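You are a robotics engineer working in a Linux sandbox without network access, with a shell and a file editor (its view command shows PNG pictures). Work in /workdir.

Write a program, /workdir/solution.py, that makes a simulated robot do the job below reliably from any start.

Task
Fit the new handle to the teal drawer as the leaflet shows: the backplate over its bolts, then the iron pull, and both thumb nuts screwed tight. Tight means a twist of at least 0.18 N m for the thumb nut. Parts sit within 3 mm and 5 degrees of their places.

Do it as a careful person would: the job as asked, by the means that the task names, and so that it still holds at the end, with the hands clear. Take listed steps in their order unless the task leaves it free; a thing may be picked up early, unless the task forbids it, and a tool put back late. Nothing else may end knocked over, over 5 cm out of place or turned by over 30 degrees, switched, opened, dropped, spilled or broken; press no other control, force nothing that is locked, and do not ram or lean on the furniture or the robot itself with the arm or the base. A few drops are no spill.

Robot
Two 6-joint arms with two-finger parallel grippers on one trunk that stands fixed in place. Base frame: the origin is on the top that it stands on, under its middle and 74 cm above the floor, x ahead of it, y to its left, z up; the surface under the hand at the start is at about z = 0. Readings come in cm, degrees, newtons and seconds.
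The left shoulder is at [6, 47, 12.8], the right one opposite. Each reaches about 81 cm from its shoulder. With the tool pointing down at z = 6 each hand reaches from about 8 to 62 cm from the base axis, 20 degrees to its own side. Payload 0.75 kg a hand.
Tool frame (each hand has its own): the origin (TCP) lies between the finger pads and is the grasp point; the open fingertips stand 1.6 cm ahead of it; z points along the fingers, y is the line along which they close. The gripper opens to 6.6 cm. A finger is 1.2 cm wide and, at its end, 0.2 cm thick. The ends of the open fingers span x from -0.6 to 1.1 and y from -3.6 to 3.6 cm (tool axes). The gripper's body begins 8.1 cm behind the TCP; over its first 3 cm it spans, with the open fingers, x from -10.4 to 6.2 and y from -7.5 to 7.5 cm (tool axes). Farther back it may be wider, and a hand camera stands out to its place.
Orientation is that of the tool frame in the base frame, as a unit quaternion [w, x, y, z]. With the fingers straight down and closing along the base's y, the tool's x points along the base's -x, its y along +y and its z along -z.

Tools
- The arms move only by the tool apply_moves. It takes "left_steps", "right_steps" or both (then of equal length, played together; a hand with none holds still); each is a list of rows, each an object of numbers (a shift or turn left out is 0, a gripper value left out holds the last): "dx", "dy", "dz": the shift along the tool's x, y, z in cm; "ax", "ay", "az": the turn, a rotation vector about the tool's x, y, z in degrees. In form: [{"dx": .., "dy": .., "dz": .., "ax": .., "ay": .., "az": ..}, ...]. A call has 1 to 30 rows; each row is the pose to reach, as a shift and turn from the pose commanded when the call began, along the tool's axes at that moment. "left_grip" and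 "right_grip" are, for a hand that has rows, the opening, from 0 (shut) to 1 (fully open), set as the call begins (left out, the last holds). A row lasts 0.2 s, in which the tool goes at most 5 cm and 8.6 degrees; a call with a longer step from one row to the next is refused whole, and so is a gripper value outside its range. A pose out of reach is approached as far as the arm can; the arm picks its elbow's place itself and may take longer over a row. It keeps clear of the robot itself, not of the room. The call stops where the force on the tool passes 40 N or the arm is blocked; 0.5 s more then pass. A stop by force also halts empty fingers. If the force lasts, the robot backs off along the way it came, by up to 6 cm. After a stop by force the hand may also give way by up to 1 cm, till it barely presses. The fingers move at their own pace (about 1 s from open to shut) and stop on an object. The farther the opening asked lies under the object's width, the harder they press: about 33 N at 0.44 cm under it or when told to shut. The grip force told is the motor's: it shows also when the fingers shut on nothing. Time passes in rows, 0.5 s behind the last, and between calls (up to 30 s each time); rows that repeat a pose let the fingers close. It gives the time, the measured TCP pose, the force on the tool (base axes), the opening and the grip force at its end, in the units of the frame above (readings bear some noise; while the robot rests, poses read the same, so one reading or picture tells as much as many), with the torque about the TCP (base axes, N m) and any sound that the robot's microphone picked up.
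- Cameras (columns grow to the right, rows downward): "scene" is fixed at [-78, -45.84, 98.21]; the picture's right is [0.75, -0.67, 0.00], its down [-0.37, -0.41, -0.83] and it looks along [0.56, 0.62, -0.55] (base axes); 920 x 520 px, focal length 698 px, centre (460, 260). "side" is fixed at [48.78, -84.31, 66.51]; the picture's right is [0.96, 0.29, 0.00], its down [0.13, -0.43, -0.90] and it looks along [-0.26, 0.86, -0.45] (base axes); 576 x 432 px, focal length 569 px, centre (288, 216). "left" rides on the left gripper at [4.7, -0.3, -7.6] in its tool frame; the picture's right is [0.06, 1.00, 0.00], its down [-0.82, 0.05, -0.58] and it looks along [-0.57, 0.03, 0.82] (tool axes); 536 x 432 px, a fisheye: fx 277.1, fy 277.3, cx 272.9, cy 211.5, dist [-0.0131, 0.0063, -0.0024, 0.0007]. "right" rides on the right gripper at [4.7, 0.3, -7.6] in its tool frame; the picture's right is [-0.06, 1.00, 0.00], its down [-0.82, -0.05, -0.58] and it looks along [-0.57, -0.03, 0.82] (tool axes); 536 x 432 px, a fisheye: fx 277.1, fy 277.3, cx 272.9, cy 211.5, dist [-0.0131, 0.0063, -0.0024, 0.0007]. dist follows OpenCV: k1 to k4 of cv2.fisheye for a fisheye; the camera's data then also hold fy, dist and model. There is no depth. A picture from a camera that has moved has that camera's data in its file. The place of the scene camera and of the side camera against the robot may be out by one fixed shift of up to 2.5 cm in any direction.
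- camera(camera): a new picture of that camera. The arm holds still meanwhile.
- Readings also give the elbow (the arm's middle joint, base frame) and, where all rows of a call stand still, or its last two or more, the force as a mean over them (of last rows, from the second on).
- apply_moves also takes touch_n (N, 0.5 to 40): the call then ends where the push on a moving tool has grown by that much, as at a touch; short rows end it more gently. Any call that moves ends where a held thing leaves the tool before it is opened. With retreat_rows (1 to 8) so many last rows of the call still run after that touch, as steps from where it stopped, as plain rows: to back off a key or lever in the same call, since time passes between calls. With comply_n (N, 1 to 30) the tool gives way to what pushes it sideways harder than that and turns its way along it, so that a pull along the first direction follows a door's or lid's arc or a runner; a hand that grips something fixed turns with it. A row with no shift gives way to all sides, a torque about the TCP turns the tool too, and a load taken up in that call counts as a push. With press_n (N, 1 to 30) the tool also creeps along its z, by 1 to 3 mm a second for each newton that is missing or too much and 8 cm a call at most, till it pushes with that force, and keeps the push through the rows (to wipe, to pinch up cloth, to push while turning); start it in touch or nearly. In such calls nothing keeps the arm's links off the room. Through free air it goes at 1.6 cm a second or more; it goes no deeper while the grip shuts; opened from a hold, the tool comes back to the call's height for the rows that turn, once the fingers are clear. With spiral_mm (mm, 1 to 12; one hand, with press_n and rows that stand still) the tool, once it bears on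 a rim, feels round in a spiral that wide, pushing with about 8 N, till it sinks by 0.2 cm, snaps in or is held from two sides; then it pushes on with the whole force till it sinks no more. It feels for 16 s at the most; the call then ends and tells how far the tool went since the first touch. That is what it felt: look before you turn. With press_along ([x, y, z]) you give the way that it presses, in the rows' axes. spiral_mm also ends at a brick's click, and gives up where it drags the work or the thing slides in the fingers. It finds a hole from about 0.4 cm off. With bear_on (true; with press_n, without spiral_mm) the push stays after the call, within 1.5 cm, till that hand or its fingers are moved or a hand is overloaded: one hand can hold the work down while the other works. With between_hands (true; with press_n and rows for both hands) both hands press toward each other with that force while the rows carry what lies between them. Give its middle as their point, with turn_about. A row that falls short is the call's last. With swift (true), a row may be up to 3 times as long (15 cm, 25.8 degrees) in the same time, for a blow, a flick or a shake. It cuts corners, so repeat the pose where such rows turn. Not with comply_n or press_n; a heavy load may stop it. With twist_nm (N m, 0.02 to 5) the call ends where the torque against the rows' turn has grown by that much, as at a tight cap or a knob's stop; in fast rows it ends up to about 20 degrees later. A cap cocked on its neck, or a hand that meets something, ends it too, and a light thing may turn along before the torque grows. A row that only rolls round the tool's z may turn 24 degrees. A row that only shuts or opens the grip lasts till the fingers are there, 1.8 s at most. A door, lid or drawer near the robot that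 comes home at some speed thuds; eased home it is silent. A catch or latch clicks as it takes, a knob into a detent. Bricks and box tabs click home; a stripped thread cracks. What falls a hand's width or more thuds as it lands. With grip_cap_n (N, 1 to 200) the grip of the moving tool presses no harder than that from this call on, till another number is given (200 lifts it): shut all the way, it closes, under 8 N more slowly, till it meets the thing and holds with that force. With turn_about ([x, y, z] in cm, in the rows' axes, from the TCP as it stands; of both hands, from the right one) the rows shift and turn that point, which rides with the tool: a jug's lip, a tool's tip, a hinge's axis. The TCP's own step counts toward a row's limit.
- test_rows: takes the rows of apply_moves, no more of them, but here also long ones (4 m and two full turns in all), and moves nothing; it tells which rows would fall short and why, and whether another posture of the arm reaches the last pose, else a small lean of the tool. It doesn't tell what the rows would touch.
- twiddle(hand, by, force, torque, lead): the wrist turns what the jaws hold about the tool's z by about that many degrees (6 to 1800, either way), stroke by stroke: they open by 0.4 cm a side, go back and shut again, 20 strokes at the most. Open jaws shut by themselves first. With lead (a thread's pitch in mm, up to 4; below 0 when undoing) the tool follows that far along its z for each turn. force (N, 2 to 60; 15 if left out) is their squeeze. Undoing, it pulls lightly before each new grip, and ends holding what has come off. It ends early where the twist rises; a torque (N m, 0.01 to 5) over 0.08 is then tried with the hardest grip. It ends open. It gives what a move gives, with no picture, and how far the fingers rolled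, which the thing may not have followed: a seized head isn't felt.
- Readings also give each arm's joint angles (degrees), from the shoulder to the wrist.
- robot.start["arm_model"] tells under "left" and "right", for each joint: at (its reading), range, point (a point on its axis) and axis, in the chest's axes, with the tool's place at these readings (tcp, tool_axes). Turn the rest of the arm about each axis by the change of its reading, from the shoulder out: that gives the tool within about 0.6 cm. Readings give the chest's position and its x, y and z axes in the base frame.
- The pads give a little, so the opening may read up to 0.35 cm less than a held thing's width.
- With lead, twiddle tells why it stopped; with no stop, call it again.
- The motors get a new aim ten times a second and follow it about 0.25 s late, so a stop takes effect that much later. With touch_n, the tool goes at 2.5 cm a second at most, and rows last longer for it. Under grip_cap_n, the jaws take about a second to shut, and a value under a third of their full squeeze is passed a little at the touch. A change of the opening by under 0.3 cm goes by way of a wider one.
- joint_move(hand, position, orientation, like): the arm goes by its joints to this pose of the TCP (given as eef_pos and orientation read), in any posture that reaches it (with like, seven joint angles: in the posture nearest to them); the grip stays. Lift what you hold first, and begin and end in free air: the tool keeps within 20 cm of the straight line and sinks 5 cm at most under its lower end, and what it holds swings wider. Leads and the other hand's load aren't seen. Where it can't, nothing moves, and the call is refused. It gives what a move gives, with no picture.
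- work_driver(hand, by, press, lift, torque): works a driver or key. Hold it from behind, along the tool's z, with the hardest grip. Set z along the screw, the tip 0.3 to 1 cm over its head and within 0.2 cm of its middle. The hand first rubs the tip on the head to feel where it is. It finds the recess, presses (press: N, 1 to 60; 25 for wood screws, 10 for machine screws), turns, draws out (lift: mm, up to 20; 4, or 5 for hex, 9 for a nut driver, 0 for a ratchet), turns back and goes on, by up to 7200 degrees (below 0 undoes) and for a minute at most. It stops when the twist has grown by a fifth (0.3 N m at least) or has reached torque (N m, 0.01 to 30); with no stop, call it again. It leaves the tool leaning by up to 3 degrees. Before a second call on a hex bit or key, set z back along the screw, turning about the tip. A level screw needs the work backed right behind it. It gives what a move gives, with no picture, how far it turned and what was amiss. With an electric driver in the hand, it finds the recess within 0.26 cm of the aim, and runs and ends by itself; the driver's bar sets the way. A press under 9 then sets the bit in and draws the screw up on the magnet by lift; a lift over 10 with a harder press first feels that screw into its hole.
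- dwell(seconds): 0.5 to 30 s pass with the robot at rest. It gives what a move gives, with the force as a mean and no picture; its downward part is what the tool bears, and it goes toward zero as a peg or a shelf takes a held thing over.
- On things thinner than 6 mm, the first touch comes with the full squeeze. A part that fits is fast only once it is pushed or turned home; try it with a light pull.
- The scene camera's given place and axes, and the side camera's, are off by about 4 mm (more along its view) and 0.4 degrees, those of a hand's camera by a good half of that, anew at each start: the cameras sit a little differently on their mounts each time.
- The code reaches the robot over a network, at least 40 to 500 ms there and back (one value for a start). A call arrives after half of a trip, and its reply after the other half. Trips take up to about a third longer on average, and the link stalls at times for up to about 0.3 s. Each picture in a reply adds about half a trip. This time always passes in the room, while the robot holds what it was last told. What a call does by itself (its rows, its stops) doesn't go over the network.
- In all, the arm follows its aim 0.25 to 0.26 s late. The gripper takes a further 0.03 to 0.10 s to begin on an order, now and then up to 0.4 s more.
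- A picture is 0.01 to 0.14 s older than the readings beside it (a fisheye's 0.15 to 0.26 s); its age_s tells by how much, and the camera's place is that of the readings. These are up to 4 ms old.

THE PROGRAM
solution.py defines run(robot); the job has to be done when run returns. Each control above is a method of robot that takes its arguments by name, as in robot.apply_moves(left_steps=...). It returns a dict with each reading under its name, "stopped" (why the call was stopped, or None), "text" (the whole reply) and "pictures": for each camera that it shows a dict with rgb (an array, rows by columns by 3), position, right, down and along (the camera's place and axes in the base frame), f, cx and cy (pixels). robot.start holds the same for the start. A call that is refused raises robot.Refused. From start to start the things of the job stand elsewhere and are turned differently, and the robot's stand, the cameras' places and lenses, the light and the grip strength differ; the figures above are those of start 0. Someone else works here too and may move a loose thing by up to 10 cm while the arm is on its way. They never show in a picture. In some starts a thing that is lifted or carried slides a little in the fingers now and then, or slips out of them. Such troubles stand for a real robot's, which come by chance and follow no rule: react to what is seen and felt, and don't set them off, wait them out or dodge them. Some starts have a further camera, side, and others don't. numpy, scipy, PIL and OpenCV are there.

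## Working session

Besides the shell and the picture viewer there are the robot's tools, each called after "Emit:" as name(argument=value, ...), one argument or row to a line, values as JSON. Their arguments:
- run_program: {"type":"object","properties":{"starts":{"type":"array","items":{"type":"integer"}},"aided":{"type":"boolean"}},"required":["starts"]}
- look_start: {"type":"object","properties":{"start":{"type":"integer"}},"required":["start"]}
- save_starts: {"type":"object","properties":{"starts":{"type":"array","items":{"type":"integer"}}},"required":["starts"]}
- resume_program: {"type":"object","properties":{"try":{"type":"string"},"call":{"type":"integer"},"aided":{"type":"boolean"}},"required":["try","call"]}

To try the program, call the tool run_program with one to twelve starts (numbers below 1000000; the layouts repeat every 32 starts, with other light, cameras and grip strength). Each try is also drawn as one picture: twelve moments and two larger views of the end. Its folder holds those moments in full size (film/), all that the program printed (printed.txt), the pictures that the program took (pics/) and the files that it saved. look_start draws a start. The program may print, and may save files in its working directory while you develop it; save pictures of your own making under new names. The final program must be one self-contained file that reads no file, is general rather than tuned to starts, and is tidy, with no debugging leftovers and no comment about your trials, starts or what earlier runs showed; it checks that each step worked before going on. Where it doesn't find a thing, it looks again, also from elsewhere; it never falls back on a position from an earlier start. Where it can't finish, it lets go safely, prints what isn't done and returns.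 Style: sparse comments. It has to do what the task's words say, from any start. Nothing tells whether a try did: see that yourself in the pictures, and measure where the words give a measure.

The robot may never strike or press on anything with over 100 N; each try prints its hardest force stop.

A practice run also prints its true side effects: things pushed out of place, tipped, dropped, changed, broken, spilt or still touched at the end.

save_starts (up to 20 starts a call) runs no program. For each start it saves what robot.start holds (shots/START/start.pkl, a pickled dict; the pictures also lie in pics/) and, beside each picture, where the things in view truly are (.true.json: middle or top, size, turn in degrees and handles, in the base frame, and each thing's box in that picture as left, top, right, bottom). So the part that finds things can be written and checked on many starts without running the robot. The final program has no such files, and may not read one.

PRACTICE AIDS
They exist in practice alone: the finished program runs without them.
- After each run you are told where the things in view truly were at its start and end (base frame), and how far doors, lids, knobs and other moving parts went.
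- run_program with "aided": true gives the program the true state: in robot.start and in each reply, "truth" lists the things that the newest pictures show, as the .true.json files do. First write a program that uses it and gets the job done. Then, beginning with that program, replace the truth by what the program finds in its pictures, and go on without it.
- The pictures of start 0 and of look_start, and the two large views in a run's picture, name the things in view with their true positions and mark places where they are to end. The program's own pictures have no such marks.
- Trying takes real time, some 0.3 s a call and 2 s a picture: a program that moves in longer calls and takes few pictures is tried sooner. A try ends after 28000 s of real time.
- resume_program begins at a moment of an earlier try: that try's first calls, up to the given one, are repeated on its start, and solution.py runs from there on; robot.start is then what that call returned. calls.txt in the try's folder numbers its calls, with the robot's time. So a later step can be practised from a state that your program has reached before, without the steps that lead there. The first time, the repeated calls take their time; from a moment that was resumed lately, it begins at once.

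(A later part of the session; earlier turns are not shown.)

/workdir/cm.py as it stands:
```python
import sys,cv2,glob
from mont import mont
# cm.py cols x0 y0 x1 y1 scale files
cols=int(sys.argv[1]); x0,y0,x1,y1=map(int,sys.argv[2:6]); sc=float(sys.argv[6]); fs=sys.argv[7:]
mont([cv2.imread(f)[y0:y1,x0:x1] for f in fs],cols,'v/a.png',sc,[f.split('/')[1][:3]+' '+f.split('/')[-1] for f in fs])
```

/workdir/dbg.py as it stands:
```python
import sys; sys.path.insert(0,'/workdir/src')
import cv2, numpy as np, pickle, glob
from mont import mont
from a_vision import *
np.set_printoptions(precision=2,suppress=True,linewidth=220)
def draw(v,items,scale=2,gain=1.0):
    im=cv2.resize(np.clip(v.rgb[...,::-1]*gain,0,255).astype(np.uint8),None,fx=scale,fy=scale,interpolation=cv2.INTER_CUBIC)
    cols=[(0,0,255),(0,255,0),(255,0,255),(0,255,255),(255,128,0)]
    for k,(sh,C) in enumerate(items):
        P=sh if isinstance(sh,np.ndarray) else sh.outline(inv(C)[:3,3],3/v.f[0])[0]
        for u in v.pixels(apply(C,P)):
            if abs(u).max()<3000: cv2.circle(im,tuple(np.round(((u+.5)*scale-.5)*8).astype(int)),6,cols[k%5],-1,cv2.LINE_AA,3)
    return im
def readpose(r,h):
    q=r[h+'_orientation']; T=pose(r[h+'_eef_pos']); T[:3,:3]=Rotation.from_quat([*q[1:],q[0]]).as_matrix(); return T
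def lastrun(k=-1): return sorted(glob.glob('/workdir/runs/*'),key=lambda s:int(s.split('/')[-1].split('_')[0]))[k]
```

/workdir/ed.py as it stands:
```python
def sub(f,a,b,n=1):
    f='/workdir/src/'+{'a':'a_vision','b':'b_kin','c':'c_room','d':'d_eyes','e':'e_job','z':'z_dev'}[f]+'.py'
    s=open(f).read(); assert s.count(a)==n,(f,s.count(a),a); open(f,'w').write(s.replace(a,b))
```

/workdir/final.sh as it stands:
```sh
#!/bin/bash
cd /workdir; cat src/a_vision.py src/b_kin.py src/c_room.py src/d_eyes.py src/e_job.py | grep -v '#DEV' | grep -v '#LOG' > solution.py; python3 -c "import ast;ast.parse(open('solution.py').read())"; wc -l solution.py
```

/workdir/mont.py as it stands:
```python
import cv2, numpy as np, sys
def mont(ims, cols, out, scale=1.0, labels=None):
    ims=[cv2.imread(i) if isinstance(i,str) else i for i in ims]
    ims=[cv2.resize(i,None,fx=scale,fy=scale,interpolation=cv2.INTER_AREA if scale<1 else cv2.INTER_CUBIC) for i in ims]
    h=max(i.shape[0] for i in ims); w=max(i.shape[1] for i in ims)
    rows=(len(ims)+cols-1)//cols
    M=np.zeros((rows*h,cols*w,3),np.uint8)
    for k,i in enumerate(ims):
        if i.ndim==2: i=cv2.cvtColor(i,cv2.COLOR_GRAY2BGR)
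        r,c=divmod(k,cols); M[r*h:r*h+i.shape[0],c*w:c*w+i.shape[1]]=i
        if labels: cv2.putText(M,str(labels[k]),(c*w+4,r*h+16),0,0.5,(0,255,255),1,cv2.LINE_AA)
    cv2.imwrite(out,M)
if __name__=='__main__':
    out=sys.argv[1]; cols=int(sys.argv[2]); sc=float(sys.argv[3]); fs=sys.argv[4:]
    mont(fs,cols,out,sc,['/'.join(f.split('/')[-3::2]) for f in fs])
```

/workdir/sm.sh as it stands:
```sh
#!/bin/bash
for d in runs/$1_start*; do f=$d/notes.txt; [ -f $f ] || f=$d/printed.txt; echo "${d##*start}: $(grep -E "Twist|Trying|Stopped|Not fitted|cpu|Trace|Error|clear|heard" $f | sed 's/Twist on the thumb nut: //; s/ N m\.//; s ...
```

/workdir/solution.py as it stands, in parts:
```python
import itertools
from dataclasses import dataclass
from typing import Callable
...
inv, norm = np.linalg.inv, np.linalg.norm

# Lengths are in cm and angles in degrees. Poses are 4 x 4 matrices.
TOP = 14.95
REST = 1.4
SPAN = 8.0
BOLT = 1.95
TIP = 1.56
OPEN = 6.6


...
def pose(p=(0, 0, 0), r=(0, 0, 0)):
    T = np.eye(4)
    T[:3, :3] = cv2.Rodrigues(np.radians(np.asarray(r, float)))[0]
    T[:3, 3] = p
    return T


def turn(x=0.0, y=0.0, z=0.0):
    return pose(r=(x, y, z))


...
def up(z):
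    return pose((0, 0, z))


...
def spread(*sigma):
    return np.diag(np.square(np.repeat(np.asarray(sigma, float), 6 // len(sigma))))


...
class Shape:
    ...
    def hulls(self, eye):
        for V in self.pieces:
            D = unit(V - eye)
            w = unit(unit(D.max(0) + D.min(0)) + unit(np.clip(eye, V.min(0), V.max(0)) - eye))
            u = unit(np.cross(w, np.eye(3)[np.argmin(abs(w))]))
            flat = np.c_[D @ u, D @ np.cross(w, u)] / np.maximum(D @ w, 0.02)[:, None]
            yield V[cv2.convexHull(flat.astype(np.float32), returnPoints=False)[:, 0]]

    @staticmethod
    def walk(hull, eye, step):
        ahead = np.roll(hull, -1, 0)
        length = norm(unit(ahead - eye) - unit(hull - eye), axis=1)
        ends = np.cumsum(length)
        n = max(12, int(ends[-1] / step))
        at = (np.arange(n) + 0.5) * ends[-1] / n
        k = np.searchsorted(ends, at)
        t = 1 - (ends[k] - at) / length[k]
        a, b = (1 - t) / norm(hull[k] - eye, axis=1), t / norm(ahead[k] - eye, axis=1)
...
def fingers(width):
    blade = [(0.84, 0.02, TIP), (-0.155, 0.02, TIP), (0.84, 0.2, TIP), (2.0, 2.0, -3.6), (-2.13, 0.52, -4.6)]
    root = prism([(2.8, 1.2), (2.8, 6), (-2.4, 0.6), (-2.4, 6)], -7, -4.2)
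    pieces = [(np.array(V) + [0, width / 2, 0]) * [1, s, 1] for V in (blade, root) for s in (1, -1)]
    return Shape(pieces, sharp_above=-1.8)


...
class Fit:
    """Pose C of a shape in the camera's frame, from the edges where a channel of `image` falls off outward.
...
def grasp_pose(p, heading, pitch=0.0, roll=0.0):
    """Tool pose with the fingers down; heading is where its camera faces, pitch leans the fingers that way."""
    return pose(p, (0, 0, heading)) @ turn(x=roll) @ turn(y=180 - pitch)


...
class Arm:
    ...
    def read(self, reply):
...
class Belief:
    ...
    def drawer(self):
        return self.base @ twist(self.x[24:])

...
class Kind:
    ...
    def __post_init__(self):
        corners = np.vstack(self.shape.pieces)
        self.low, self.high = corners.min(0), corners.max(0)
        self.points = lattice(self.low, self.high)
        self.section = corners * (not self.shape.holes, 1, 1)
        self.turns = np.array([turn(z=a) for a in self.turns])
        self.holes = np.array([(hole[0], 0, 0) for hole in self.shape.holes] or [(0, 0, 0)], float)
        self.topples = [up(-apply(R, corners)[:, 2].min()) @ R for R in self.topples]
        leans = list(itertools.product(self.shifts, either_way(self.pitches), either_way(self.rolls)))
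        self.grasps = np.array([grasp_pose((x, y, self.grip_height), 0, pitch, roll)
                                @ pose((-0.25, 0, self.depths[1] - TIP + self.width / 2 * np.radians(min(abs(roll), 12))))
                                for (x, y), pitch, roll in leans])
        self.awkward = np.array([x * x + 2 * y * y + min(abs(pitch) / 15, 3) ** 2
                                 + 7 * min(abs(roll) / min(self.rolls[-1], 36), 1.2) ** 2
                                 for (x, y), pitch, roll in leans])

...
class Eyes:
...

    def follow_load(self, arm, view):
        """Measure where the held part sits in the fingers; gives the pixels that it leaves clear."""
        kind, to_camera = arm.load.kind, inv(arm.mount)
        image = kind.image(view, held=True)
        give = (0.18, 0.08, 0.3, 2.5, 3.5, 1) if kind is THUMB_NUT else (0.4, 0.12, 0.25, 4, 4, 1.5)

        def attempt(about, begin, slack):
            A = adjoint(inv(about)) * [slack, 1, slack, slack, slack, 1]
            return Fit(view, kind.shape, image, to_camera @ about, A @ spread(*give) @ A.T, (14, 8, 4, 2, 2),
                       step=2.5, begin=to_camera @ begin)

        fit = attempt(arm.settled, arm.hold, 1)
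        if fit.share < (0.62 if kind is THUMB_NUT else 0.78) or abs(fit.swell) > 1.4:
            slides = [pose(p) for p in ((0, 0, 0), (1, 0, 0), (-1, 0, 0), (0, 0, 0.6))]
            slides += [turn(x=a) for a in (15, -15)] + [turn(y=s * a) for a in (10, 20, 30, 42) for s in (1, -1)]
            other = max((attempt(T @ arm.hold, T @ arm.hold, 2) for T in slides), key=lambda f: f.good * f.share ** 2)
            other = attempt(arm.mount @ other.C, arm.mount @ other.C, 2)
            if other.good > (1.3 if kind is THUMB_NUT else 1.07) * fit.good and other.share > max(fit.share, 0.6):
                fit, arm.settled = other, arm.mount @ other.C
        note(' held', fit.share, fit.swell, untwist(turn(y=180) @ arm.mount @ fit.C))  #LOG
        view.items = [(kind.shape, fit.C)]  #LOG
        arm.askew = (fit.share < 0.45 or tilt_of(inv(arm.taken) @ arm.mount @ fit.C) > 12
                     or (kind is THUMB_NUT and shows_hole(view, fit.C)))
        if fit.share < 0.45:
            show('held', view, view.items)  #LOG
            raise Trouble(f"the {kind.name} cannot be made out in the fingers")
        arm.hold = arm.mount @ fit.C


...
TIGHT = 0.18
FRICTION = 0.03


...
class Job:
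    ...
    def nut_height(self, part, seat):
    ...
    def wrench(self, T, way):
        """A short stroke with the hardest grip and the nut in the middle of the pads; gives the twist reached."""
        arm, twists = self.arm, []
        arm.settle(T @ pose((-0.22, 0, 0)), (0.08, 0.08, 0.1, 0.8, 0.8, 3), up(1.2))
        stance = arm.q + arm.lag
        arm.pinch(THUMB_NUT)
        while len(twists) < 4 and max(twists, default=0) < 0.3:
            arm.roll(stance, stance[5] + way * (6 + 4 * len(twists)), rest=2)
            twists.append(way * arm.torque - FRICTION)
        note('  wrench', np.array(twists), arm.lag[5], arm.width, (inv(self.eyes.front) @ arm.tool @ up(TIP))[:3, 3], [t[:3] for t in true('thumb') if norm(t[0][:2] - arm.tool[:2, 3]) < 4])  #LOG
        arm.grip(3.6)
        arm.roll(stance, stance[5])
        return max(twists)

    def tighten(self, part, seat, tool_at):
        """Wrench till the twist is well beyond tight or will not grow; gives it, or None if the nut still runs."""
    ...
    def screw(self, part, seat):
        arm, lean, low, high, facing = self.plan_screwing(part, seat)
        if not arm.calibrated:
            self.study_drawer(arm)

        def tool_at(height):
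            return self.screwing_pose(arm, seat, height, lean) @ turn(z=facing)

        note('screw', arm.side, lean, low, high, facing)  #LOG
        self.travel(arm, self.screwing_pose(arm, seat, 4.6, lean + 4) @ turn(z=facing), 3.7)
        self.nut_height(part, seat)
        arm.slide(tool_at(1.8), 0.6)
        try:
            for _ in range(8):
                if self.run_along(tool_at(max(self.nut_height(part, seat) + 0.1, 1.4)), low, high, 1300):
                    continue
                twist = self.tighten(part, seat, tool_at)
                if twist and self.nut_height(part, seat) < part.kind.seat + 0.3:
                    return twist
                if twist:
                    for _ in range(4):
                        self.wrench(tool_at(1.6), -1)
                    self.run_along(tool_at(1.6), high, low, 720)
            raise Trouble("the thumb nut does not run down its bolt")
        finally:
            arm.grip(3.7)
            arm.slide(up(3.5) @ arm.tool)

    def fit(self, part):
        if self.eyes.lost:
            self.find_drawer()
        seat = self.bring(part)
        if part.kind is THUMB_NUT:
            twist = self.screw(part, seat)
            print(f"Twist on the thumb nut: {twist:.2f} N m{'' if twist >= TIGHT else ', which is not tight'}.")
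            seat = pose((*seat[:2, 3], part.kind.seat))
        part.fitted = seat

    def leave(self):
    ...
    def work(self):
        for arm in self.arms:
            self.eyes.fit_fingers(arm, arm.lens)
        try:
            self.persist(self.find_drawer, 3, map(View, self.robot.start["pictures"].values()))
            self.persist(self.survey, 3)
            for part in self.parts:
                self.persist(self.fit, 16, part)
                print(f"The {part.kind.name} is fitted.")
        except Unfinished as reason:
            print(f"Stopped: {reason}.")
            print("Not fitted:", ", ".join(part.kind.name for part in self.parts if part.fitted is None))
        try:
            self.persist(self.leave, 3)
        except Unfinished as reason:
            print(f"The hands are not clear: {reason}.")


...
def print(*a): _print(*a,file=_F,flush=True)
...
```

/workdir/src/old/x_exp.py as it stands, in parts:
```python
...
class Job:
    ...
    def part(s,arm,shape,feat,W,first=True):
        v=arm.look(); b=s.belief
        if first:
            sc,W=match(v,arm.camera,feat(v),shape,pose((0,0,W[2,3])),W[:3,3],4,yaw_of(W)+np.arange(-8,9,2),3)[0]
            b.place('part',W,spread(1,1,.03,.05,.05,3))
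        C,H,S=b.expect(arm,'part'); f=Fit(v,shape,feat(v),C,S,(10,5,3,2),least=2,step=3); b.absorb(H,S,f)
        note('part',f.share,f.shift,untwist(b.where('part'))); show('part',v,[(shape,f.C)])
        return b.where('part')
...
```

```bash
cd /workdir && cat > /tmp/e.py <<'EOF'
from ed import sub
sub('a','''import itertools
from dataclasses''','''"""Fits the backplate, the iron pull and two thumb nuts to the teal drawer.

The hand cameras measure the drawer, the parts and the arms' own errors by fitting outlines to the pictures.
Lengths are in cm and angles in degrees. Poses are 4 x 4 matrices.
"""
import itertools
from dataclasses''')
sub('a','''# Lengths are in cm and angles in degrees. Poses are 4 x 4 matrices.
TOP = 14.95
REST = 1.4
SPAN = 8.0
BOLT = 1.95
TIP = 1.56
OPEN = 6.6
''','''TOP = 14.95  # height of the drawer's front, which faces up
REST = 1.4   # height of the backplate's wooden rest
SPAN = 8.0   # from the middle of the front to each bolt
BOLT = 1.95  # how far the bolts stand out
TIP = 1.56   # from the TCP to the fingertips
OPEN = 6.6
''')
sub('e','''            twist = self.screw(part, seat)
            print(f"Twist on the thumb nut: {twist:.2f} N m{'' if twist >= TIGHT else ', which is not tight'}.")
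            seat = pose((*seat[:2, 3], part.kind.seat))
        part.fitted = seat
''','''            torque = self.screw(part, seat)
            print(f"The thumb nut is {'tight' if torque >= TIGHT else 'down but not tight'}, at {torque:.2f} N m.")
        else:
            print(f"The {part.kind.name} is fitted.")
        part.fitted = pose((*seat[:2, 3], part.kind.seat))
''')
sub('e','''                print(f"The {part.kind.name} is fitted.")
        except''','''        except''')
sub('e','''                twist = self.tighten(part, seat, tool_at)
                if twist and self.nut_height(part, seat) < part.kind.seat + 0.3:
                    return twist
                if twist:
''','''                torque = self.tighten(part, seat, tool_at)
                if torque and self.nut_height(part, seat) < part.kind.seat + 0.3:
                    return torque
                if torque:  # jammed above its seat
''')
sub('e','''FRICTION = 0.03
''','''WRIST_FRICTION = 0.03
''')
sub('e','arm.torque - FRICTION','arm.torque - WRIST_FRICTION')
sub('d','''Measure where the held part sits in the fingers; gives the pixels that it leaves clear.''','''Measure where the held part sits in the fingers.''')
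sub('c','''        self.section = corners * (not self.shape.holes, 1, 1)
''','''        self.section = corners * [0, 1, 1] if self.shape.holes else corners
''')
EOF
PYTHONPATH=. python3 /tmp/e.py && ./final.sh && awk 'length>120{print FILENAME": "FNR": "length}' solution.py; grep -nE "note\(|show\(|keep\(|true\(" solution.py; python3 -m pyflakes solution.py 2>&1 | head; python3 - <<'EOF'
import re,ast,collections
s=open('/workdir/solution.py').read()
c=collections.Counter(re.findall(r'[A-Za-z_]\w*',s))
t=ast.parse(s)
names=set()
for n in ast.walk(t):
    if isinstance(n,(ast.FunctionDef,ast.ClassDef)): names.add(n.name)
    if isinstance(n,ast.Name) and isinstance(n.ctx,ast.Store): names.add(n.id)
    if isinstance(n,ast.Attribute) and isinstance(n.ctx,ast.Store): names.add(n.attr)
print([n for n in names if c[n]<2])
for f in ast.walk(t):
    if isinstance(f,ast.FunctionDef):
        st={n.id for n in ast.walk(f) if isinstance(n,ast.Name) and isinstance(n.ctx,ast.Store)}|{a.arg for a in f.args.args}
        ld={n.id for n in ast.walk(f) if isinstance(n,ast.Name) and isinstance(n.ctx,ast.Load)}
        if st-ld-{'_'}: print(f.name,st-ld-{'_'})
EOF
```

```text
1748 solution.py
solution.py: 741: 122
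solution.py: 1172: 123
solution.py: 1192: 127
solution.py: 1195: 121
solution.py: 1337: 126
solution.py: 1374: 123
python3.13: No module named pyflakes
['__post_init__']
outline {'self'}
follow_load {'self'}
```

```bash
cd /workdir && awk 'length>120' solution.py
```

```text
                                @ pose((-0.25, 0, self.depths[1] - TIP + self.width / 2 * np.radians(min(abs(roll), 12))))
        rim = np.array([(0, y, 0) for y in range(-20, 21, 2)] + [(0, s * 21, z) for s in (1, -1) for z in range(1, 20, 2)])
        fit = Fit(view, kind.shape, image, C, A @ spread(1, 1, 0.1, 0.4, 0.4, 4 if long else 0.01 + 15 * norm(W[:2, 2])) @ A.T,
            leaning = Fit(view, kind.shape, image, fit.C, spread(0.5, 0.5, 0.6, 4, 4, 2), (8, 4, 2, 2), clear, step=step)
                    poses = np.array([grasp_pose((x, y * arm.sign, z), 0, pitch, roll * arm.sign) @ turn(z=heading * arm.sign)
            for quality, W in sorted(found, key=lambda f: (0 if near is None else 0.02 * norm(f[1][:3, 3] - near)) - f[0]):
```

```bash
cd /workdir && cat > /tmp/e.py <<'EOF'
from ed import sub
sub('c','''        self.grasps = np.array([grasp_pose((x, y, self.grip_height), 0, pitch, roll)
                                @ pose((-0.25, 0, self.depths[1] - TIP + self.width / 2 * np.radians(min(abs(roll), 12))))
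                                for (x, y), pitch, roll in leans])
''','''        self.grasps = np.array([grasp_pose((x, y, self.grip_height), 0, pitch, roll) @ pose((-0.25, 0, -TIP))
                                @ up(self.depths[1] + self.width / 2 * np.radians(min(abs(roll), 12)))
                                for (x, y), pitch, roll in leans])
''')
sub('d','''        rim = np.array([(0, y, 0) for y in range(-20, 21, 2)] + [(0, s * 21, z) for s in (1, -1) for z in range(1, 20, 2)])
''','''        rim = np.array([(0, y, 0) for y in range(-20, 21, 2)]
                       + [(0, y, z) for y in (21, -21) for z in range(1, 20, 2)])
''')
sub('d','''        fit = Fit(view, kind.shape, image, C, A @ spread(1, 1, 0.1, 0.4, 0.4, 4 if long else 0.01 + 15 * norm(W[:2, 2])) @ A.T,
                  reaches, clear, step=step)
''','''        prior = A @ spread(1, 1, 0.1, 0.4, 0.4, 4 if long else 0.01 + 15 * norm(W[:2, 2])) @ A.T
        fit = Fit(view, kind.shape, image, C, prior, reaches, clear, step=step)
''')
sub('d','''            leaning = Fit(view, kind.shape, image, fit.C, spread(0.5, 0.5, 0.6, 4, 4, 2), (8, 4, 2, 2), clear, step=step)
''','''            prior = spread(0.5, 0.5, 0.6, 4, 4, 2)
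            leaning = Fit(view, kind.shape, image, fit.C, prior, (8, 4, 2, 2), clear, step=step)
''')
sub('e','''                    poses = np.array([grasp_pose((x, y * arm.sign, z), 0, pitch, roll * arm.sign) @ turn(z=heading * arm.sign)
                                      for z in (33, 28) for pitch, roll in ((0, 0), (8, -12), (12, -25))])
''','''                    poses = [grasp_pose((x, y * arm.sign, z), 0, pitch, roll * arm.sign) for z in (33, 28)
                             for pitch, roll in ((0, 0), (8, -12), (12, -25))] @ turn(z=heading * arm.sign)
''')
sub('e','''            for quality, W in sorted(found, key=lambda f: (0 if near is None else 0.02 * norm(f[1][:3, 3] - near)) - f[0]):
''','''            found.sort(key=lambda f: (0 if near is None else 0.02 * norm(f[1][:3, 3] - near)) - f[0])
            for quality, W in found:
''')
sub('d','''    def follow_load(self, arm, view):''','''    @staticmethod
    def follow_load(arm, view):''')
EOF
PYTHONPATH=. python3 /tmp/e.py && python3 t16.py > plan_new.txt; diff plan_old.txt plan_new.txt; ./final.sh && awk 'length>120' solution.py; sed -i 's/"Twist|/"N m|Twist|/; s/s\/Twist on the thumb nut: \/\//s\/The thumb nut is tight, at \/\//' sm.sh; cat sm.sh; head -30 solution.py; grep -n -B4 -A3 "^# ----" solution.py | sed -n 1,75p | cut -c1-60 | grep -c '^[0-9]*-$'; grep -n "#" solution.py | grep -v "# ---"
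```

```text
1752 solution.py
#!/bin/bash
for d in runs/$1_start*; do f=$d/notes.txt; [ -f $f ] || f=$d/printed.txt; echo "${d##*start}: $(grep -E "N m|Twist|Trying|Stopped|Not fitted|cpu|Trace|Error|clear|heard" $f | sed 's/The thumb nut is tight, at //; s/ N m\.//; s/Trying again: the/!/; s/  */ /g' | cut -c1-60 | tr '\n' ';')"; done
"""Fits the backplate, the iron pull and two thumb nuts to the teal drawer.

The hand cameras measure the drawer, the parts and the arms' own errors by fitting outlines to the pictures.
Lengths are in cm and angles in degrees. Poses are 4 x 4 matrices.
"""
import itertools
from dataclasses import dataclass
from typing import Callable

import cv2
import numpy as np
from scipy import ndimage as ndi
from scipy.spatial.transform import Rotation

inv, norm = np.linalg.inv, np.linalg.norm

TOP = 14.95  # height of the drawer's front, which faces up
REST = 1.4   # height of the backplate's wooden rest
SPAN = 8.0   # from the middle of the front to each bolt
BOLT = 1.95  # how far the bolts stand out
TIP = 1.56   # from the TCP to the fingertips
OPEN = 6.6


# ---------------------------------------------------------------- geometry

def pose(p=(0, 0, 0), r=(0, 0, 0)):
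    T = np.eye(4)
    T[:3, :3] = cv2.Rodrigues(np.radians(np.asarray(r, float)))[0]
    T[:3, 3] = p
25
17:TOP = 14.95  # height of the drawer's front, which faces up
18:REST = 1.4   # height of the backplate's wooden rest
19:SPAN = 8.0   # from the middle of the front to each bolt
20:BOLT = 1.95  # how far the bolts stand out
21:TIP = 1.56   # from the TCP to the fingertips
1310:    # moving
1334:    # finding
1451:    # handling
1606:    # screwing
1705:                if torque:  # jammed above its seat
```

Emit:
run_program(
  starts=[100,104,105,106,107,108,109,110],
)

```text
start 100: the program ran to its end; ended at 644 s after 337 calls; force stops 0; side effects: none; picture: runs/034_start100/film.png
truly, at the start (base frame, cm): painted drawer middle [31.0, 11.9, 8.5], turned -75.0 degrees; enamel backplate middle [40.3, 36.6, 1.6], turned 9.0 degrees; iron pull middle [23.4, 45.8, 2.0], turned -174.0 degrees; thumb nut middle [31.6, -14.8, 0.8], turned -94.0 degrees; thumb nut middle [15.5, 4.5, 0.8], turned -30.0 degrees; covered button middle [31.7, -32.3, 2.1], turned 90.0 degrees; padded ottoman lid middle [34.5, -60.0, 2.5], turned -90.0 degrees; covered button middle [26.1, -32.3, 2.1], turned 90.0 degrees; covered button middle [37.3, -32.3, 2.1], turned 90.0 degrees; wooden rest middle [40.3, 36.6, 0.7], turned -81.0 degrees; covered button middle [31.7, -26.7, 2.1], turned 90.0 degrees; button block middle [34.5, -29.5, 1.1], turned -90.0 degrees; covered button middle [26.1, -26.7, 2.1], turned 90.0 degrees; covered button middle [37.3, -26.7, 2.1], turned 90.0 degrees; covered button middle [42.9, -26.7, 2.1], turned 90.0 degrees; leaflet middle [61.9, -60.0, 13.3], turned -90.0 degrees
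truly, at the end (base frame, cm): painted drawer middle [30.6, 12.2, 8.5], turned -76.0 degrees; enamel backplate middle [30.6, 12.2, 15.2], turned -76.0 degrees; iron pull middle [30.6, 12.3, 17.4], turned 104.0 degrees; thumb nut middle [28.6, 20.0, 16.7], turned -56.0 degrees; thumb nut middle [32.5, 4.5, 16.7], turned -57.0 degrees; covered button middle [26.1, -32.3, 2.1], turned 90.0 degrees; covered button middle [31.7, -32.3, 2.1], turned 90.0 degrees; covered button middle [37.3, -32.3, 2.1], turned 90.0 degrees; covered button middle [26.1, -26.7, 2.1], turned 90.0 degrees; padded ottoman lid middle [34.5, -60.0, 2.5], turned -90.0 degrees; covered button middle [31.7, -26.7, 2.1], turned 90.0 degrees; wooden rest middle [40.3, 36.6, 0.7], turned -81.0 degrees; button block middle [34.5, -29.5, 1.1], turned -90.0 degrees; covered button middle [37.3, -26.7, 2.1], turned 90.0 degrees; covered button middle [42.9, -26.7, 2.1], turned 90.0 degrees
The backplate is fitted.
The pull is fitted.
The thumb nut is tight, at 0.33 N m.
The thumb nut is tight, at 0.32 N m.

start 104: the program ran to its end; ended at 697 s after 389 calls; force stops 0; side effects: none; picture: runs/034_start104/film.png
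truly, at the start (base frame, cm): painted drawer middle [31.8, 10.0, 8.5], turned 77.0 degrees; enamel backplate middle [22.8, 38.4, 1.6], turned 10.0 degrees; iron pull middle [32.6, 52.0, 2.0], turned -142.0 degrees; thumb nut middle [34.9, -12.9, 0.8], turned 13.0 degrees; thumb nut middle [17.9, 13.6, 0.8], turned 177.0 degrees; wooden rest middle [22.8, 38.4, 0.7], turned -80.0 degrees; padded ottoman lid middle [34.5, -55.0, 2.5], turned -90.0 degrees; covered button middle [31.7, -27.3, 2.1], turned 90.0 degrees; covered button middle [26.1, -27.3, 2.1], turned 90.0 degrees; covered button middle [37.3, -27.3, 2.1], turned 90.0 degrees; leaflet middle [59.2, 17.4, 13.3], turned -95.0 degrees; button block middle [34.5, -24.5, 1.1], turned -90.0 degrees; covered button middle [31.7, -21.7, 2.1], turned 90.0 degrees; covered button middle [26.1, -21.7, 2.1], turned 90.0 degrees; covered button middle [37.3, -21.7, 2.1], turned 90.0 degrees; leaflet middle [61.9, -55.0, 13.3], turned -90.0 degrees
truly, at the end (base frame, cm): painted drawer middle [31.7, 10.2, 8.5], turned 76.0 degrees; enamel backplate middle [31.7, 10.1, 15.2], turned -104.0 degrees; iron pull middle [31.7, 10.1, 17.4], turned 76.0 degrees; thumb nut middle [29.8, 2.4, 16.7], turned -157.0 degrees; thumb nut middle [33.6, 17.9, 16.7], turned -142.0 degrees; wooden rest middle [22.8, 38.5, 0.7], turned -80.0 degrees; padded ottoman lid middle [34.5, -55.0, 2.5], turned -90.0 degrees; covered button middle [26.1, -27.3, 2.1], turned 90.0 degrees; covered button middle [31.7, -27.3, 2.1], turned 90.0 degrees; covered button middle [37.3, -27.3, 2.1], turned 90.0 degrees; covered button middle [26.1, -21.7, 2.1], turned 90.0 degrees; covered button middle [31.7, -21.7, 2.1], turned 90.0 degrees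; button block middle [34.5, -24.5, 1.1], turned -90.0 degrees; covered button middle [37.3, -21.7, 2.1], turned 90.0 degrees; covered button middle [42.9, -21.7, 2.1], turned 90.0 degrees; leaflet middle [61.9, -55.0, 13.3], turned -90.0 degrees
Trying again: the backplate is not in the fingers
The backplate is fitted.
The pull is fitted.
The thumb nut is tight, at 0.28 N m.
The thumb nut is tight, at 0.26 N m.

start 105: the program ran to its end; ended at 773 s after 420 calls; force stops 0; side effects: none; picture: runs/034_start105/film.png
truly, at the start (base frame, cm): painted drawer middle [21.9, 1.6, 8.5], turned -88.0 degrees; enamel backplate middle [24.3, 26.9, 1.6], turned 18.0 degrees; iron pull middle [35.9, 2.1, 2.0], turned -66.0 degrees; thumb nut middle [9.8, -27.8, 0.8], turned -98.0 degrees; thumb nut middle [16.2, -20.6, 0.8], turned 107.0 degrees; leaflet middle [54.4, 10.5, 13.3], turned -92.0 degrees; covered button middle [26.7, -31.7, 2.1], turned 90.0 degrees; wooden rest middle [24.3, 26.9, 0.7], turned -72.0 degrees; covered button middle [21.1, -31.7, 2.1], turned 90.0 degrees; covered button middle [32.3, -31.7, 2.1], turned 90.0 degrees; covered button middle [37.9, -31.7, 2.1], turned 90.0 degrees; button block middle [29.5, -34.5, 1.1], turned -90.0 degrees; covered button middle [26.7, -37.3, 2.1], turned 90.0 degrees; covered button middle [21.1, -37.3, 2.1], turned 90.0 degrees; covered button middle [32.3, -37.3, 2.1], turned 90.0 degrees
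truly, at the end (base frame, cm): painted drawer middle [21.9, 1.8, 8.5], turned -88.0 degrees; enamel backplate middle [21.9, 1.9, 15.2], turned -88.0 degrees; iron pull middle [21.9, 1.8, 17.4], turned 92.0 degrees; thumb nut middle [22.2, -6.2, 16.7], turned -129.0 degrees; thumb nut middle [21.6, 9.8, 16.7], turned 172.0 degrees; covered button middle [26.7, -37.3, 2.1], turned 90.0 degrees; covered button middle [21.1, -37.3, 2.1], turned 90.0 degrees; covered button middle [32.3, -37.3, 2.1], turned 90.0 degrees; covered button middle [26.7, -31.7, 2.1], turned 90.0 degrees; covered button middle [21.1, -31.7, 2.1], turned 90.0 degrees; covered button middle [32.3, -31.7, 2.1], turned 90.0 degrees; button block middle [29.5, -34.5, 1.1], turned -90.0 degrees; covered button middle [37.9, -31.7, 2.1], turned 90.0 degrees; padded ottoman lid middle [29.5, -65.0, 2.5], turned -90.0 degrees; wooden rest middle [24.5, 26.9, 0.7], turned -72.0 degrees; leaflet middle [56.9, -65.0, 13.3], turned -90.0 degrees
The backplate is fitted.
Trying again: the pull is not in the fingers
Trying again: the pull is not in the fingers
The pull is fitted.
The thumb nut is tight, at 0.28 N m.
The thumb nut is tight, at 0.31 N m.

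start 106: the program ran to its end; ended at 667 s after 381 calls; force stops 0; side effects: none; picture: runs/034_start106/film.png
truly, at the start (base frame, cm): painted drawer middle [25.0, 10.9, 8.5], turned -170.0 degrees; enamel backplate middle [22.0, 25.5, 1.6], turned 0.0 degrees; iron pull middle [25.3, 39.2, 2.0], turned 69.0 degrees; thumb nut middle [35.0, -7.0, 0.8], turned -169.0 degrees; thumb nut middle [27.4, -10.9, 0.8], turned 147.0 degrees; covered button middle [31.7, -42.3, 2.1], turned 90.0 degrees; covered button middle [26.1, -42.3, 2.1], turned 90.0 degrees; wooden rest middle [22.0, 25.5, 0.7], turned -90.0 degrees; covered button middle [37.3, -42.3, 2.1], turned 90.0 degrees; covered button middle [31.7, -36.7, 2.1], turned 90.0 degrees; covered button middle [26.1, -36.7, 2.1], turned 90.0 degrees; covered button middle [37.3, -36.7, 2.1], turned 90.0 degrees; button block middle [34.5, -39.5, 1.1], turned -90.0 degrees; covered button middle [42.9, -36.7, 2.1], turned 90.0 degrees; padded ottoman lid middle [34.5, -70.0, 2.5], turned -90.0 degrees; leaflet middle [57.1, 1.0, 13.3], turned -88.0 degrees
truly, at the end (base frame, cm): painted drawer middle [24.1, 11.1, 8.5], turned -170.0 degrees; enamel backplate middle [24.1, 11.1, 15.2], turned -170.0 degrees; iron pull middle [24.2, 11.0, 17.4], turned -170.0 degrees; thumb nut middle [32.0, 12.4, 16.7], turned -4.0 degrees; thumb nut middle [16.3, 9.7, 16.7], turned -149.0 degrees; covered button middle [31.7, -42.3, 2.1], turned 90.0 degrees; covered button middle [26.1, -42.3, 2.1], turned 90.0 degrees; covered button middle [37.3, -42.3, 2.1], turned 90.0 degrees; covered button middle [31.7, -36.7, 2.1], turned 90.0 degrees; covered button middle [26.1, -36.7, 2.1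], turned 90.0 degrees; covered button middle [37.3, -36.7, 2.1], turned 90.0 degrees; button block middle [34.5, -39.5, 1.1], turned -90.0 degrees; covered button middle [42.9, -36.7, 2.1], turned 90.0 degrees; padded ottoman lid middle [34.5, -70.0, 2.5], turned -90.0 degrees; wooden rest middle [22.0, 25.5, 0.7], turned -90.0 degrees
Trying again: the backplate is not in the fingers
The backplate is fitted.
The pull is fitted.
The thumb nut is tight, at 0.28 N m.
Trying again: the thumb nut has rolled off the pads
The thumb nut is tight, at 0.26 N m.

start 107: the program ran to its end; ended at 573 s after 330 calls; force stops 0; side effects: none; picture: runs/034_start107/film.png
truly, at the start (base frame, cm): painted drawer middle [26.3, -1.0, 8.5], turned -57.0 degrees; enamel backplate middle [21.9, 25.0, 1.6], turned -5.0 degrees; iron pull middle [24.6, 38.1, 2.0], turned 2.0 degrees; thumb nut middle [42.9, -25.7, 0.8], turned 28.0 degrees; thumb nut middle [32.1, -24.2, 0.8], turned 76.0 degrees; wooden rest middle [21.9, 25.0, 0.7], turned -95.0 degrees; leaflet middle [61.4, -5.3, 13.3], turned -89.0 degrees; covered button middle [26.1, -36.7, 2.1], turned 90.0 degrees; covered button middle [31.7, -36.7, 2.1], turned 90.0 degrees; covered button middle [37.3, -36.7, 2.1], turned 90.0 degrees; covered button middle [42.9, -36.7, 2.1], turned 90.0 degrees; button block middle [34.5, -39.5, 1.1], turned -90.0 degrees; covered button middle [26.1, -42.3, 2.1], turned 90.0 degrees; covered button middle [31.7, -42.3, 2.1], turned 90.0 degrees; covered button middle [37.3, -42.3, 2.1], turned 90.0 degrees
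truly, at the end (base frame, cm): painted drawer middle [26.4, -1.0, 8.5], turned -58.0 degrees; enamel backplate middle [26.4, -1.0, 15.2], turned -57.0 degrees; iron pull middle [26.4, -1.1, 17.4], turned -58.0 degrees; thumb nut middle [22.2, 5.8, 16.7], turned -127.0 degrees; thumb nut middle [30.7, -7.8, 16.7], turned -146.0 degrees; covered button middle [26.1, -42.3, 2.1], turned 90.0 degrees; covered button middle [31.7, -42.3, 2.1], turned 90.0 degrees; covered button middle [26.1, -36.7, 2.1], turned 90.0 degrees; covered button middle [31.7, -36.7, 2.1], turned 90.0 degrees; covered button middle [37.3, -42.3, 2.1], turned 90.0 degrees; covered button middle [37.3, -36.7, 2.1], turned 90.0 degrees; button block middle [34.5, -39.5, 1.1], turned -90.0 degrees; covered button middle [42.9, -36.7, 2.1], turned 90.0 degrees; wooden rest middle [21.9, 25.0, 0.7], turned -95.0 degrees; padded ottoman lid middle [34.5, -70.0, 2.5], turned -90.0 degrees
The backplate is fitted.
The pull is fitted.
The thumb nut is tight, at 0.34 N m.
The thumb nut is tight, at 0.32 N m.

start 108: the program ran to its end; ended at 707 s after 403 calls; force stops 0; side effects: none; picture: runs/034_start108/film.png
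truly, at the start (base frame, cm): painted drawer middle [34.1, 6.7, 8.5], turned 95.0 degrees; enamel backplate middle [29.8, 30.2, 1.6], turned 6.0 degrees; iron pull middle [39.4, 45.7, 2.0], turned 175.0 degrees; thumb nut middle [10.5, -20.2, 0.8], turned 169.0 degrees; thumb nut middle [35.2, -19.3, 0.8], turned 155.0 degrees; wooden rest middle [29.8, 30.2, 0.7], turned -84.0 degrees; leaflet middle [56.3, 12.0, 13.3], turned -90.0 degrees; covered button middle [26.7, -31.7, 2.1], turned 90.0 degrees; covered button middle [32.3, -31.7, 2.1], turned 90.0 degrees; covered button middle [21.1, -31.7, 2.1], turned 90.0 degrees; covered button middle [37.9, -31.7, 2.1], turned 90.0 degrees; button block middle [29.5, -34.5, 1.1], turned -90.0 degrees; covered button middle [26.7, -37.3, 2.1], turned 90.0 degrees; covered button middle [32.3, -37.3, 2.1], turned 90.0 degrees; covered button middle [21.1, -37.3, 2.1], turned 90.0 degrees
truly, at the end (base frame, cm): painted drawer middle [34.3, 6.8, 8.5], turned 95.0 degrees; enamel backplate middle [34.3, 6.7, 15.2], turned -85.0 degrees; iron pull middle [34.2, 6.8, 17.4], turned 94.0 degrees; thumb nut middle [33.6, 14.8, 16.7], turned 30.0 degrees; thumb nut middle [34.9, -1.2, 16.7], turned 145.0 degrees; covered button middle [26.7, -37.3, 2.1], turned 90.0 degrees; covered button middle [21.1, -37.3, 2.1], turned 90.0 degrees; covered button middle [32.3, -37.3, 2.1], turned 90.0 degrees; covered button middle [26.7, -31.7, 2.1], turned 90.0 degrees; covered button middle [21.1, -31.7, 2.1], turned 90.0 degrees; covered button middle [32.3, -31.7, 2.1], turned 90.0 degrees; button block middle [29.5, -34.5, 1.1], turned -90.0 degrees; covered button middle [37.9, -31.7, 2.1], turned 90.0 degrees; wooden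 rest middle [29.8, 30.2, 0.7], turned -84.0 degrees; padded ottoman lid middle [29.5, -65.0, 2.5], turned -90.0 degrees; leaflet middle [56.9, -65.0, 13.3], turned -90.0 degrees
Trying again: the backplate is not in the fingers
The backplate is fitted.
Trying again: the pull has moved
Trying again: the pull has turned in the fingers
The pull is fitted.
The thumb nut is tight, at 0.34 N m.
The thumb nut is tight, at 0.34 N m.

start 109: the program ran to its end; ended at 615 s after 345 calls; force stops 0; side effects: none; picture: runs/034_start109/film.png
truly, at the start (base frame, cm): painted drawer middle [23.4, -6.9, 8.5], turned -175.0 degrees; enamel backplate middle [23.1, 27.6, 1.6], turned 13.0 degrees; iron pull middle [31.8, 41.4, 2.0], turned 175.0 degrees; thumb nut middle [29.2, -23.2, 0.8], turned -77.0 degrees; thumb nut middle [24.8, 9.1, 0.8], turned 51.0 degrees; wooden rest middle [23.1, 27.6, 0.7], turned -77.0 degrees; leaflet middle [60.1, 5.7, 13.3], turned -85.0 degrees; covered button middle [26.1, -36.7, 2.1], turned 90.0 degrees; covered button middle [31.7, -36.7, 2.1], turned 90.0 degrees; covered button middle [37.3, -36.7, 2.1], turned 90.0 degrees; covered button middle [42.9, -36.7, 2.1], turned 90.0 degrees; button block middle [34.5, -39.5, 1.1], turned -90.0 degrees
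truly, at the end (base frame, cm): painted drawer middle [23.2, -7.1, 8.5], turned -175.0 degrees; enamel backplate middle [23.2, -7.1, 15.2], turned -175.0 degrees; iron pull middle [23.2, -7.1, 17.4], turned -175.0 degrees; thumb nut middle [31.1, -6.4, 16.7], turned -59.0 degrees; thumb nut middle [15.2, -7.8, 16.7], turned -72.0 degrees; covered button middle [26.1, -42.3, 2.1], turned 90.0 degrees; covered button middle [31.7, -42.3, 2.1], turned 90.0 degrees; covered button middle [26.1, -36.7, 2.1], turned 90.0 degrees; covered button middle [31.7, -36.7, 2.1], turned 90.0 degrees; covered button middle [37.3, -42.3, 2.1], turned 90.0 degrees; covered button middle [37.3, -36.7, 2.1], turned 90.0 degrees; button block middle [34.5, -39.5, 1.1], turned -90.0 degrees; covered button middle [42.9, -36.7, 2.1], turned 90.0 degrees; wooden rest middle [23.1, 27.6, 0.7], turned -77.0 degrees; padded ottoman lid middle [34.5, -70.0, 2.5], turned -90.0 degrees
The backplate is fitted.
Trying again: the pull has moved
Trying again: the pull is not in the fingers
The pull is fitted.
The thumb nut is tight, at 0.32 N m.
The thumb nut is tight, at 0.34 N m.

start 110: the program ran to its end; ended at 719 s after 354 calls; force stops 0; side effects: none; picture: runs/034_start110/film.png
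truly, at the start (base frame, cm): painted drawer middle [28.6, 4.3, 8.5], turned -87.0 degrees; enamel backplate middle [35.3, 26.9, 1.6], turned 8.0 degrees; iron pull middle [41.4, 40.7, 2.0], turned 133.0 degrees; thumb nut middle [39.4, -11.9, 0.8], turned 113.0 degrees; thumb nut middle [29.7, -22.2, 0.8], turned -139.0 degrees; wooden rest middle [35.3, 26.9, 0.7], turned -82.0 degrees; leaflet middle [57.0, -10.2, 13.3], turned -94.0 degrees; covered button middle [26.1, -36.7, 2.1], turned 90.0 degrees; covered button middle [31.7, -36.7, 2.1], turned 90.0 degrees; covered button middle [37.3, -36.7, 2.1], turned 90.0 degrees; covered button middle [42.9, -36.7, 2.1], turned 90.0 degrees; button block middle [34.5, -39.5, 1.1], turned -90.0 degrees; covered button middle [26.1, -42.3, 2.1], turned 90.0 degrees; covered button middle [31.7, -42.3, 2.1], turned 90.0 degrees; covered button middle [37.3, -42.3, 2.1], turned 90.0 degrees
truly, at the end (base frame, cm): painted drawer middle [28.8, 4.4, 8.5], turned -87.0 degrees; enamel backplate middle [28.8, 4.4, 15.2], turned -87.0 degrees; iron pull middle [28.8, 4.4, 17.4], turned 93.0 degrees; thumb nut middle [29.2, -3.5, 16.7], turned -140.0 degrees; thumb nut middle [28.4, 12.4, 16.7], turned 48.0 degrees; covered button middle [26.1, -42.3, 2.1], turned 90.0 degrees; covered button middle [31.7, -42.3, 2.1], turned 90.0 degrees; covered button middle [26.1, -36.7, 2.1], turned 90.0 degrees; covered button middle [31.7, -36.7, 2.1], turned 90.0 degrees; covered button middle [37.3, -42.3, 2.1], turned 90.0 degrees; covered button middle [37.3, -36.7, 2.1], turned 90.0 degrees; button block middle [34.5, -39.5, 1.1], turned -90.0 degrees; covered button middle [42.9, -36.7, 2.1], turned 90.0 degrees;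 wooden rest middle [35.3, 26.9, 0.7], turned -82.0 degrees; padded ottoman lid middle [34.5, -70.0, 2.5], turned -90.0 degrees
The backplate is fitted.
The pull is fitted.
The thumb nut is tight, at 0.32 N m.
The thumb nut is tight, at 0.35 N m.
```

```bash
cd /workdir; sed -n '200,203p' runs/034_start104/calls.txt | cut -c1-200; grep -l "backplate is not in the fingers.*1[78][09])" runs/030*/notes.txt; R=$(dirname $(grep -l "backplate is not in the fingers.*1[78][09])" runs/030*/notes.txt | head -1)); python3 cm.py 3 0 0 804 648 0.6 $(ls $R/d0*part* | head -6)
```

```text
200 362.5 s apply_moves
201 363.3 s apply_moves
202 364.3 s apply_moves
203 365.7 s apply_moves
runs/030_start21/notes.txt
```

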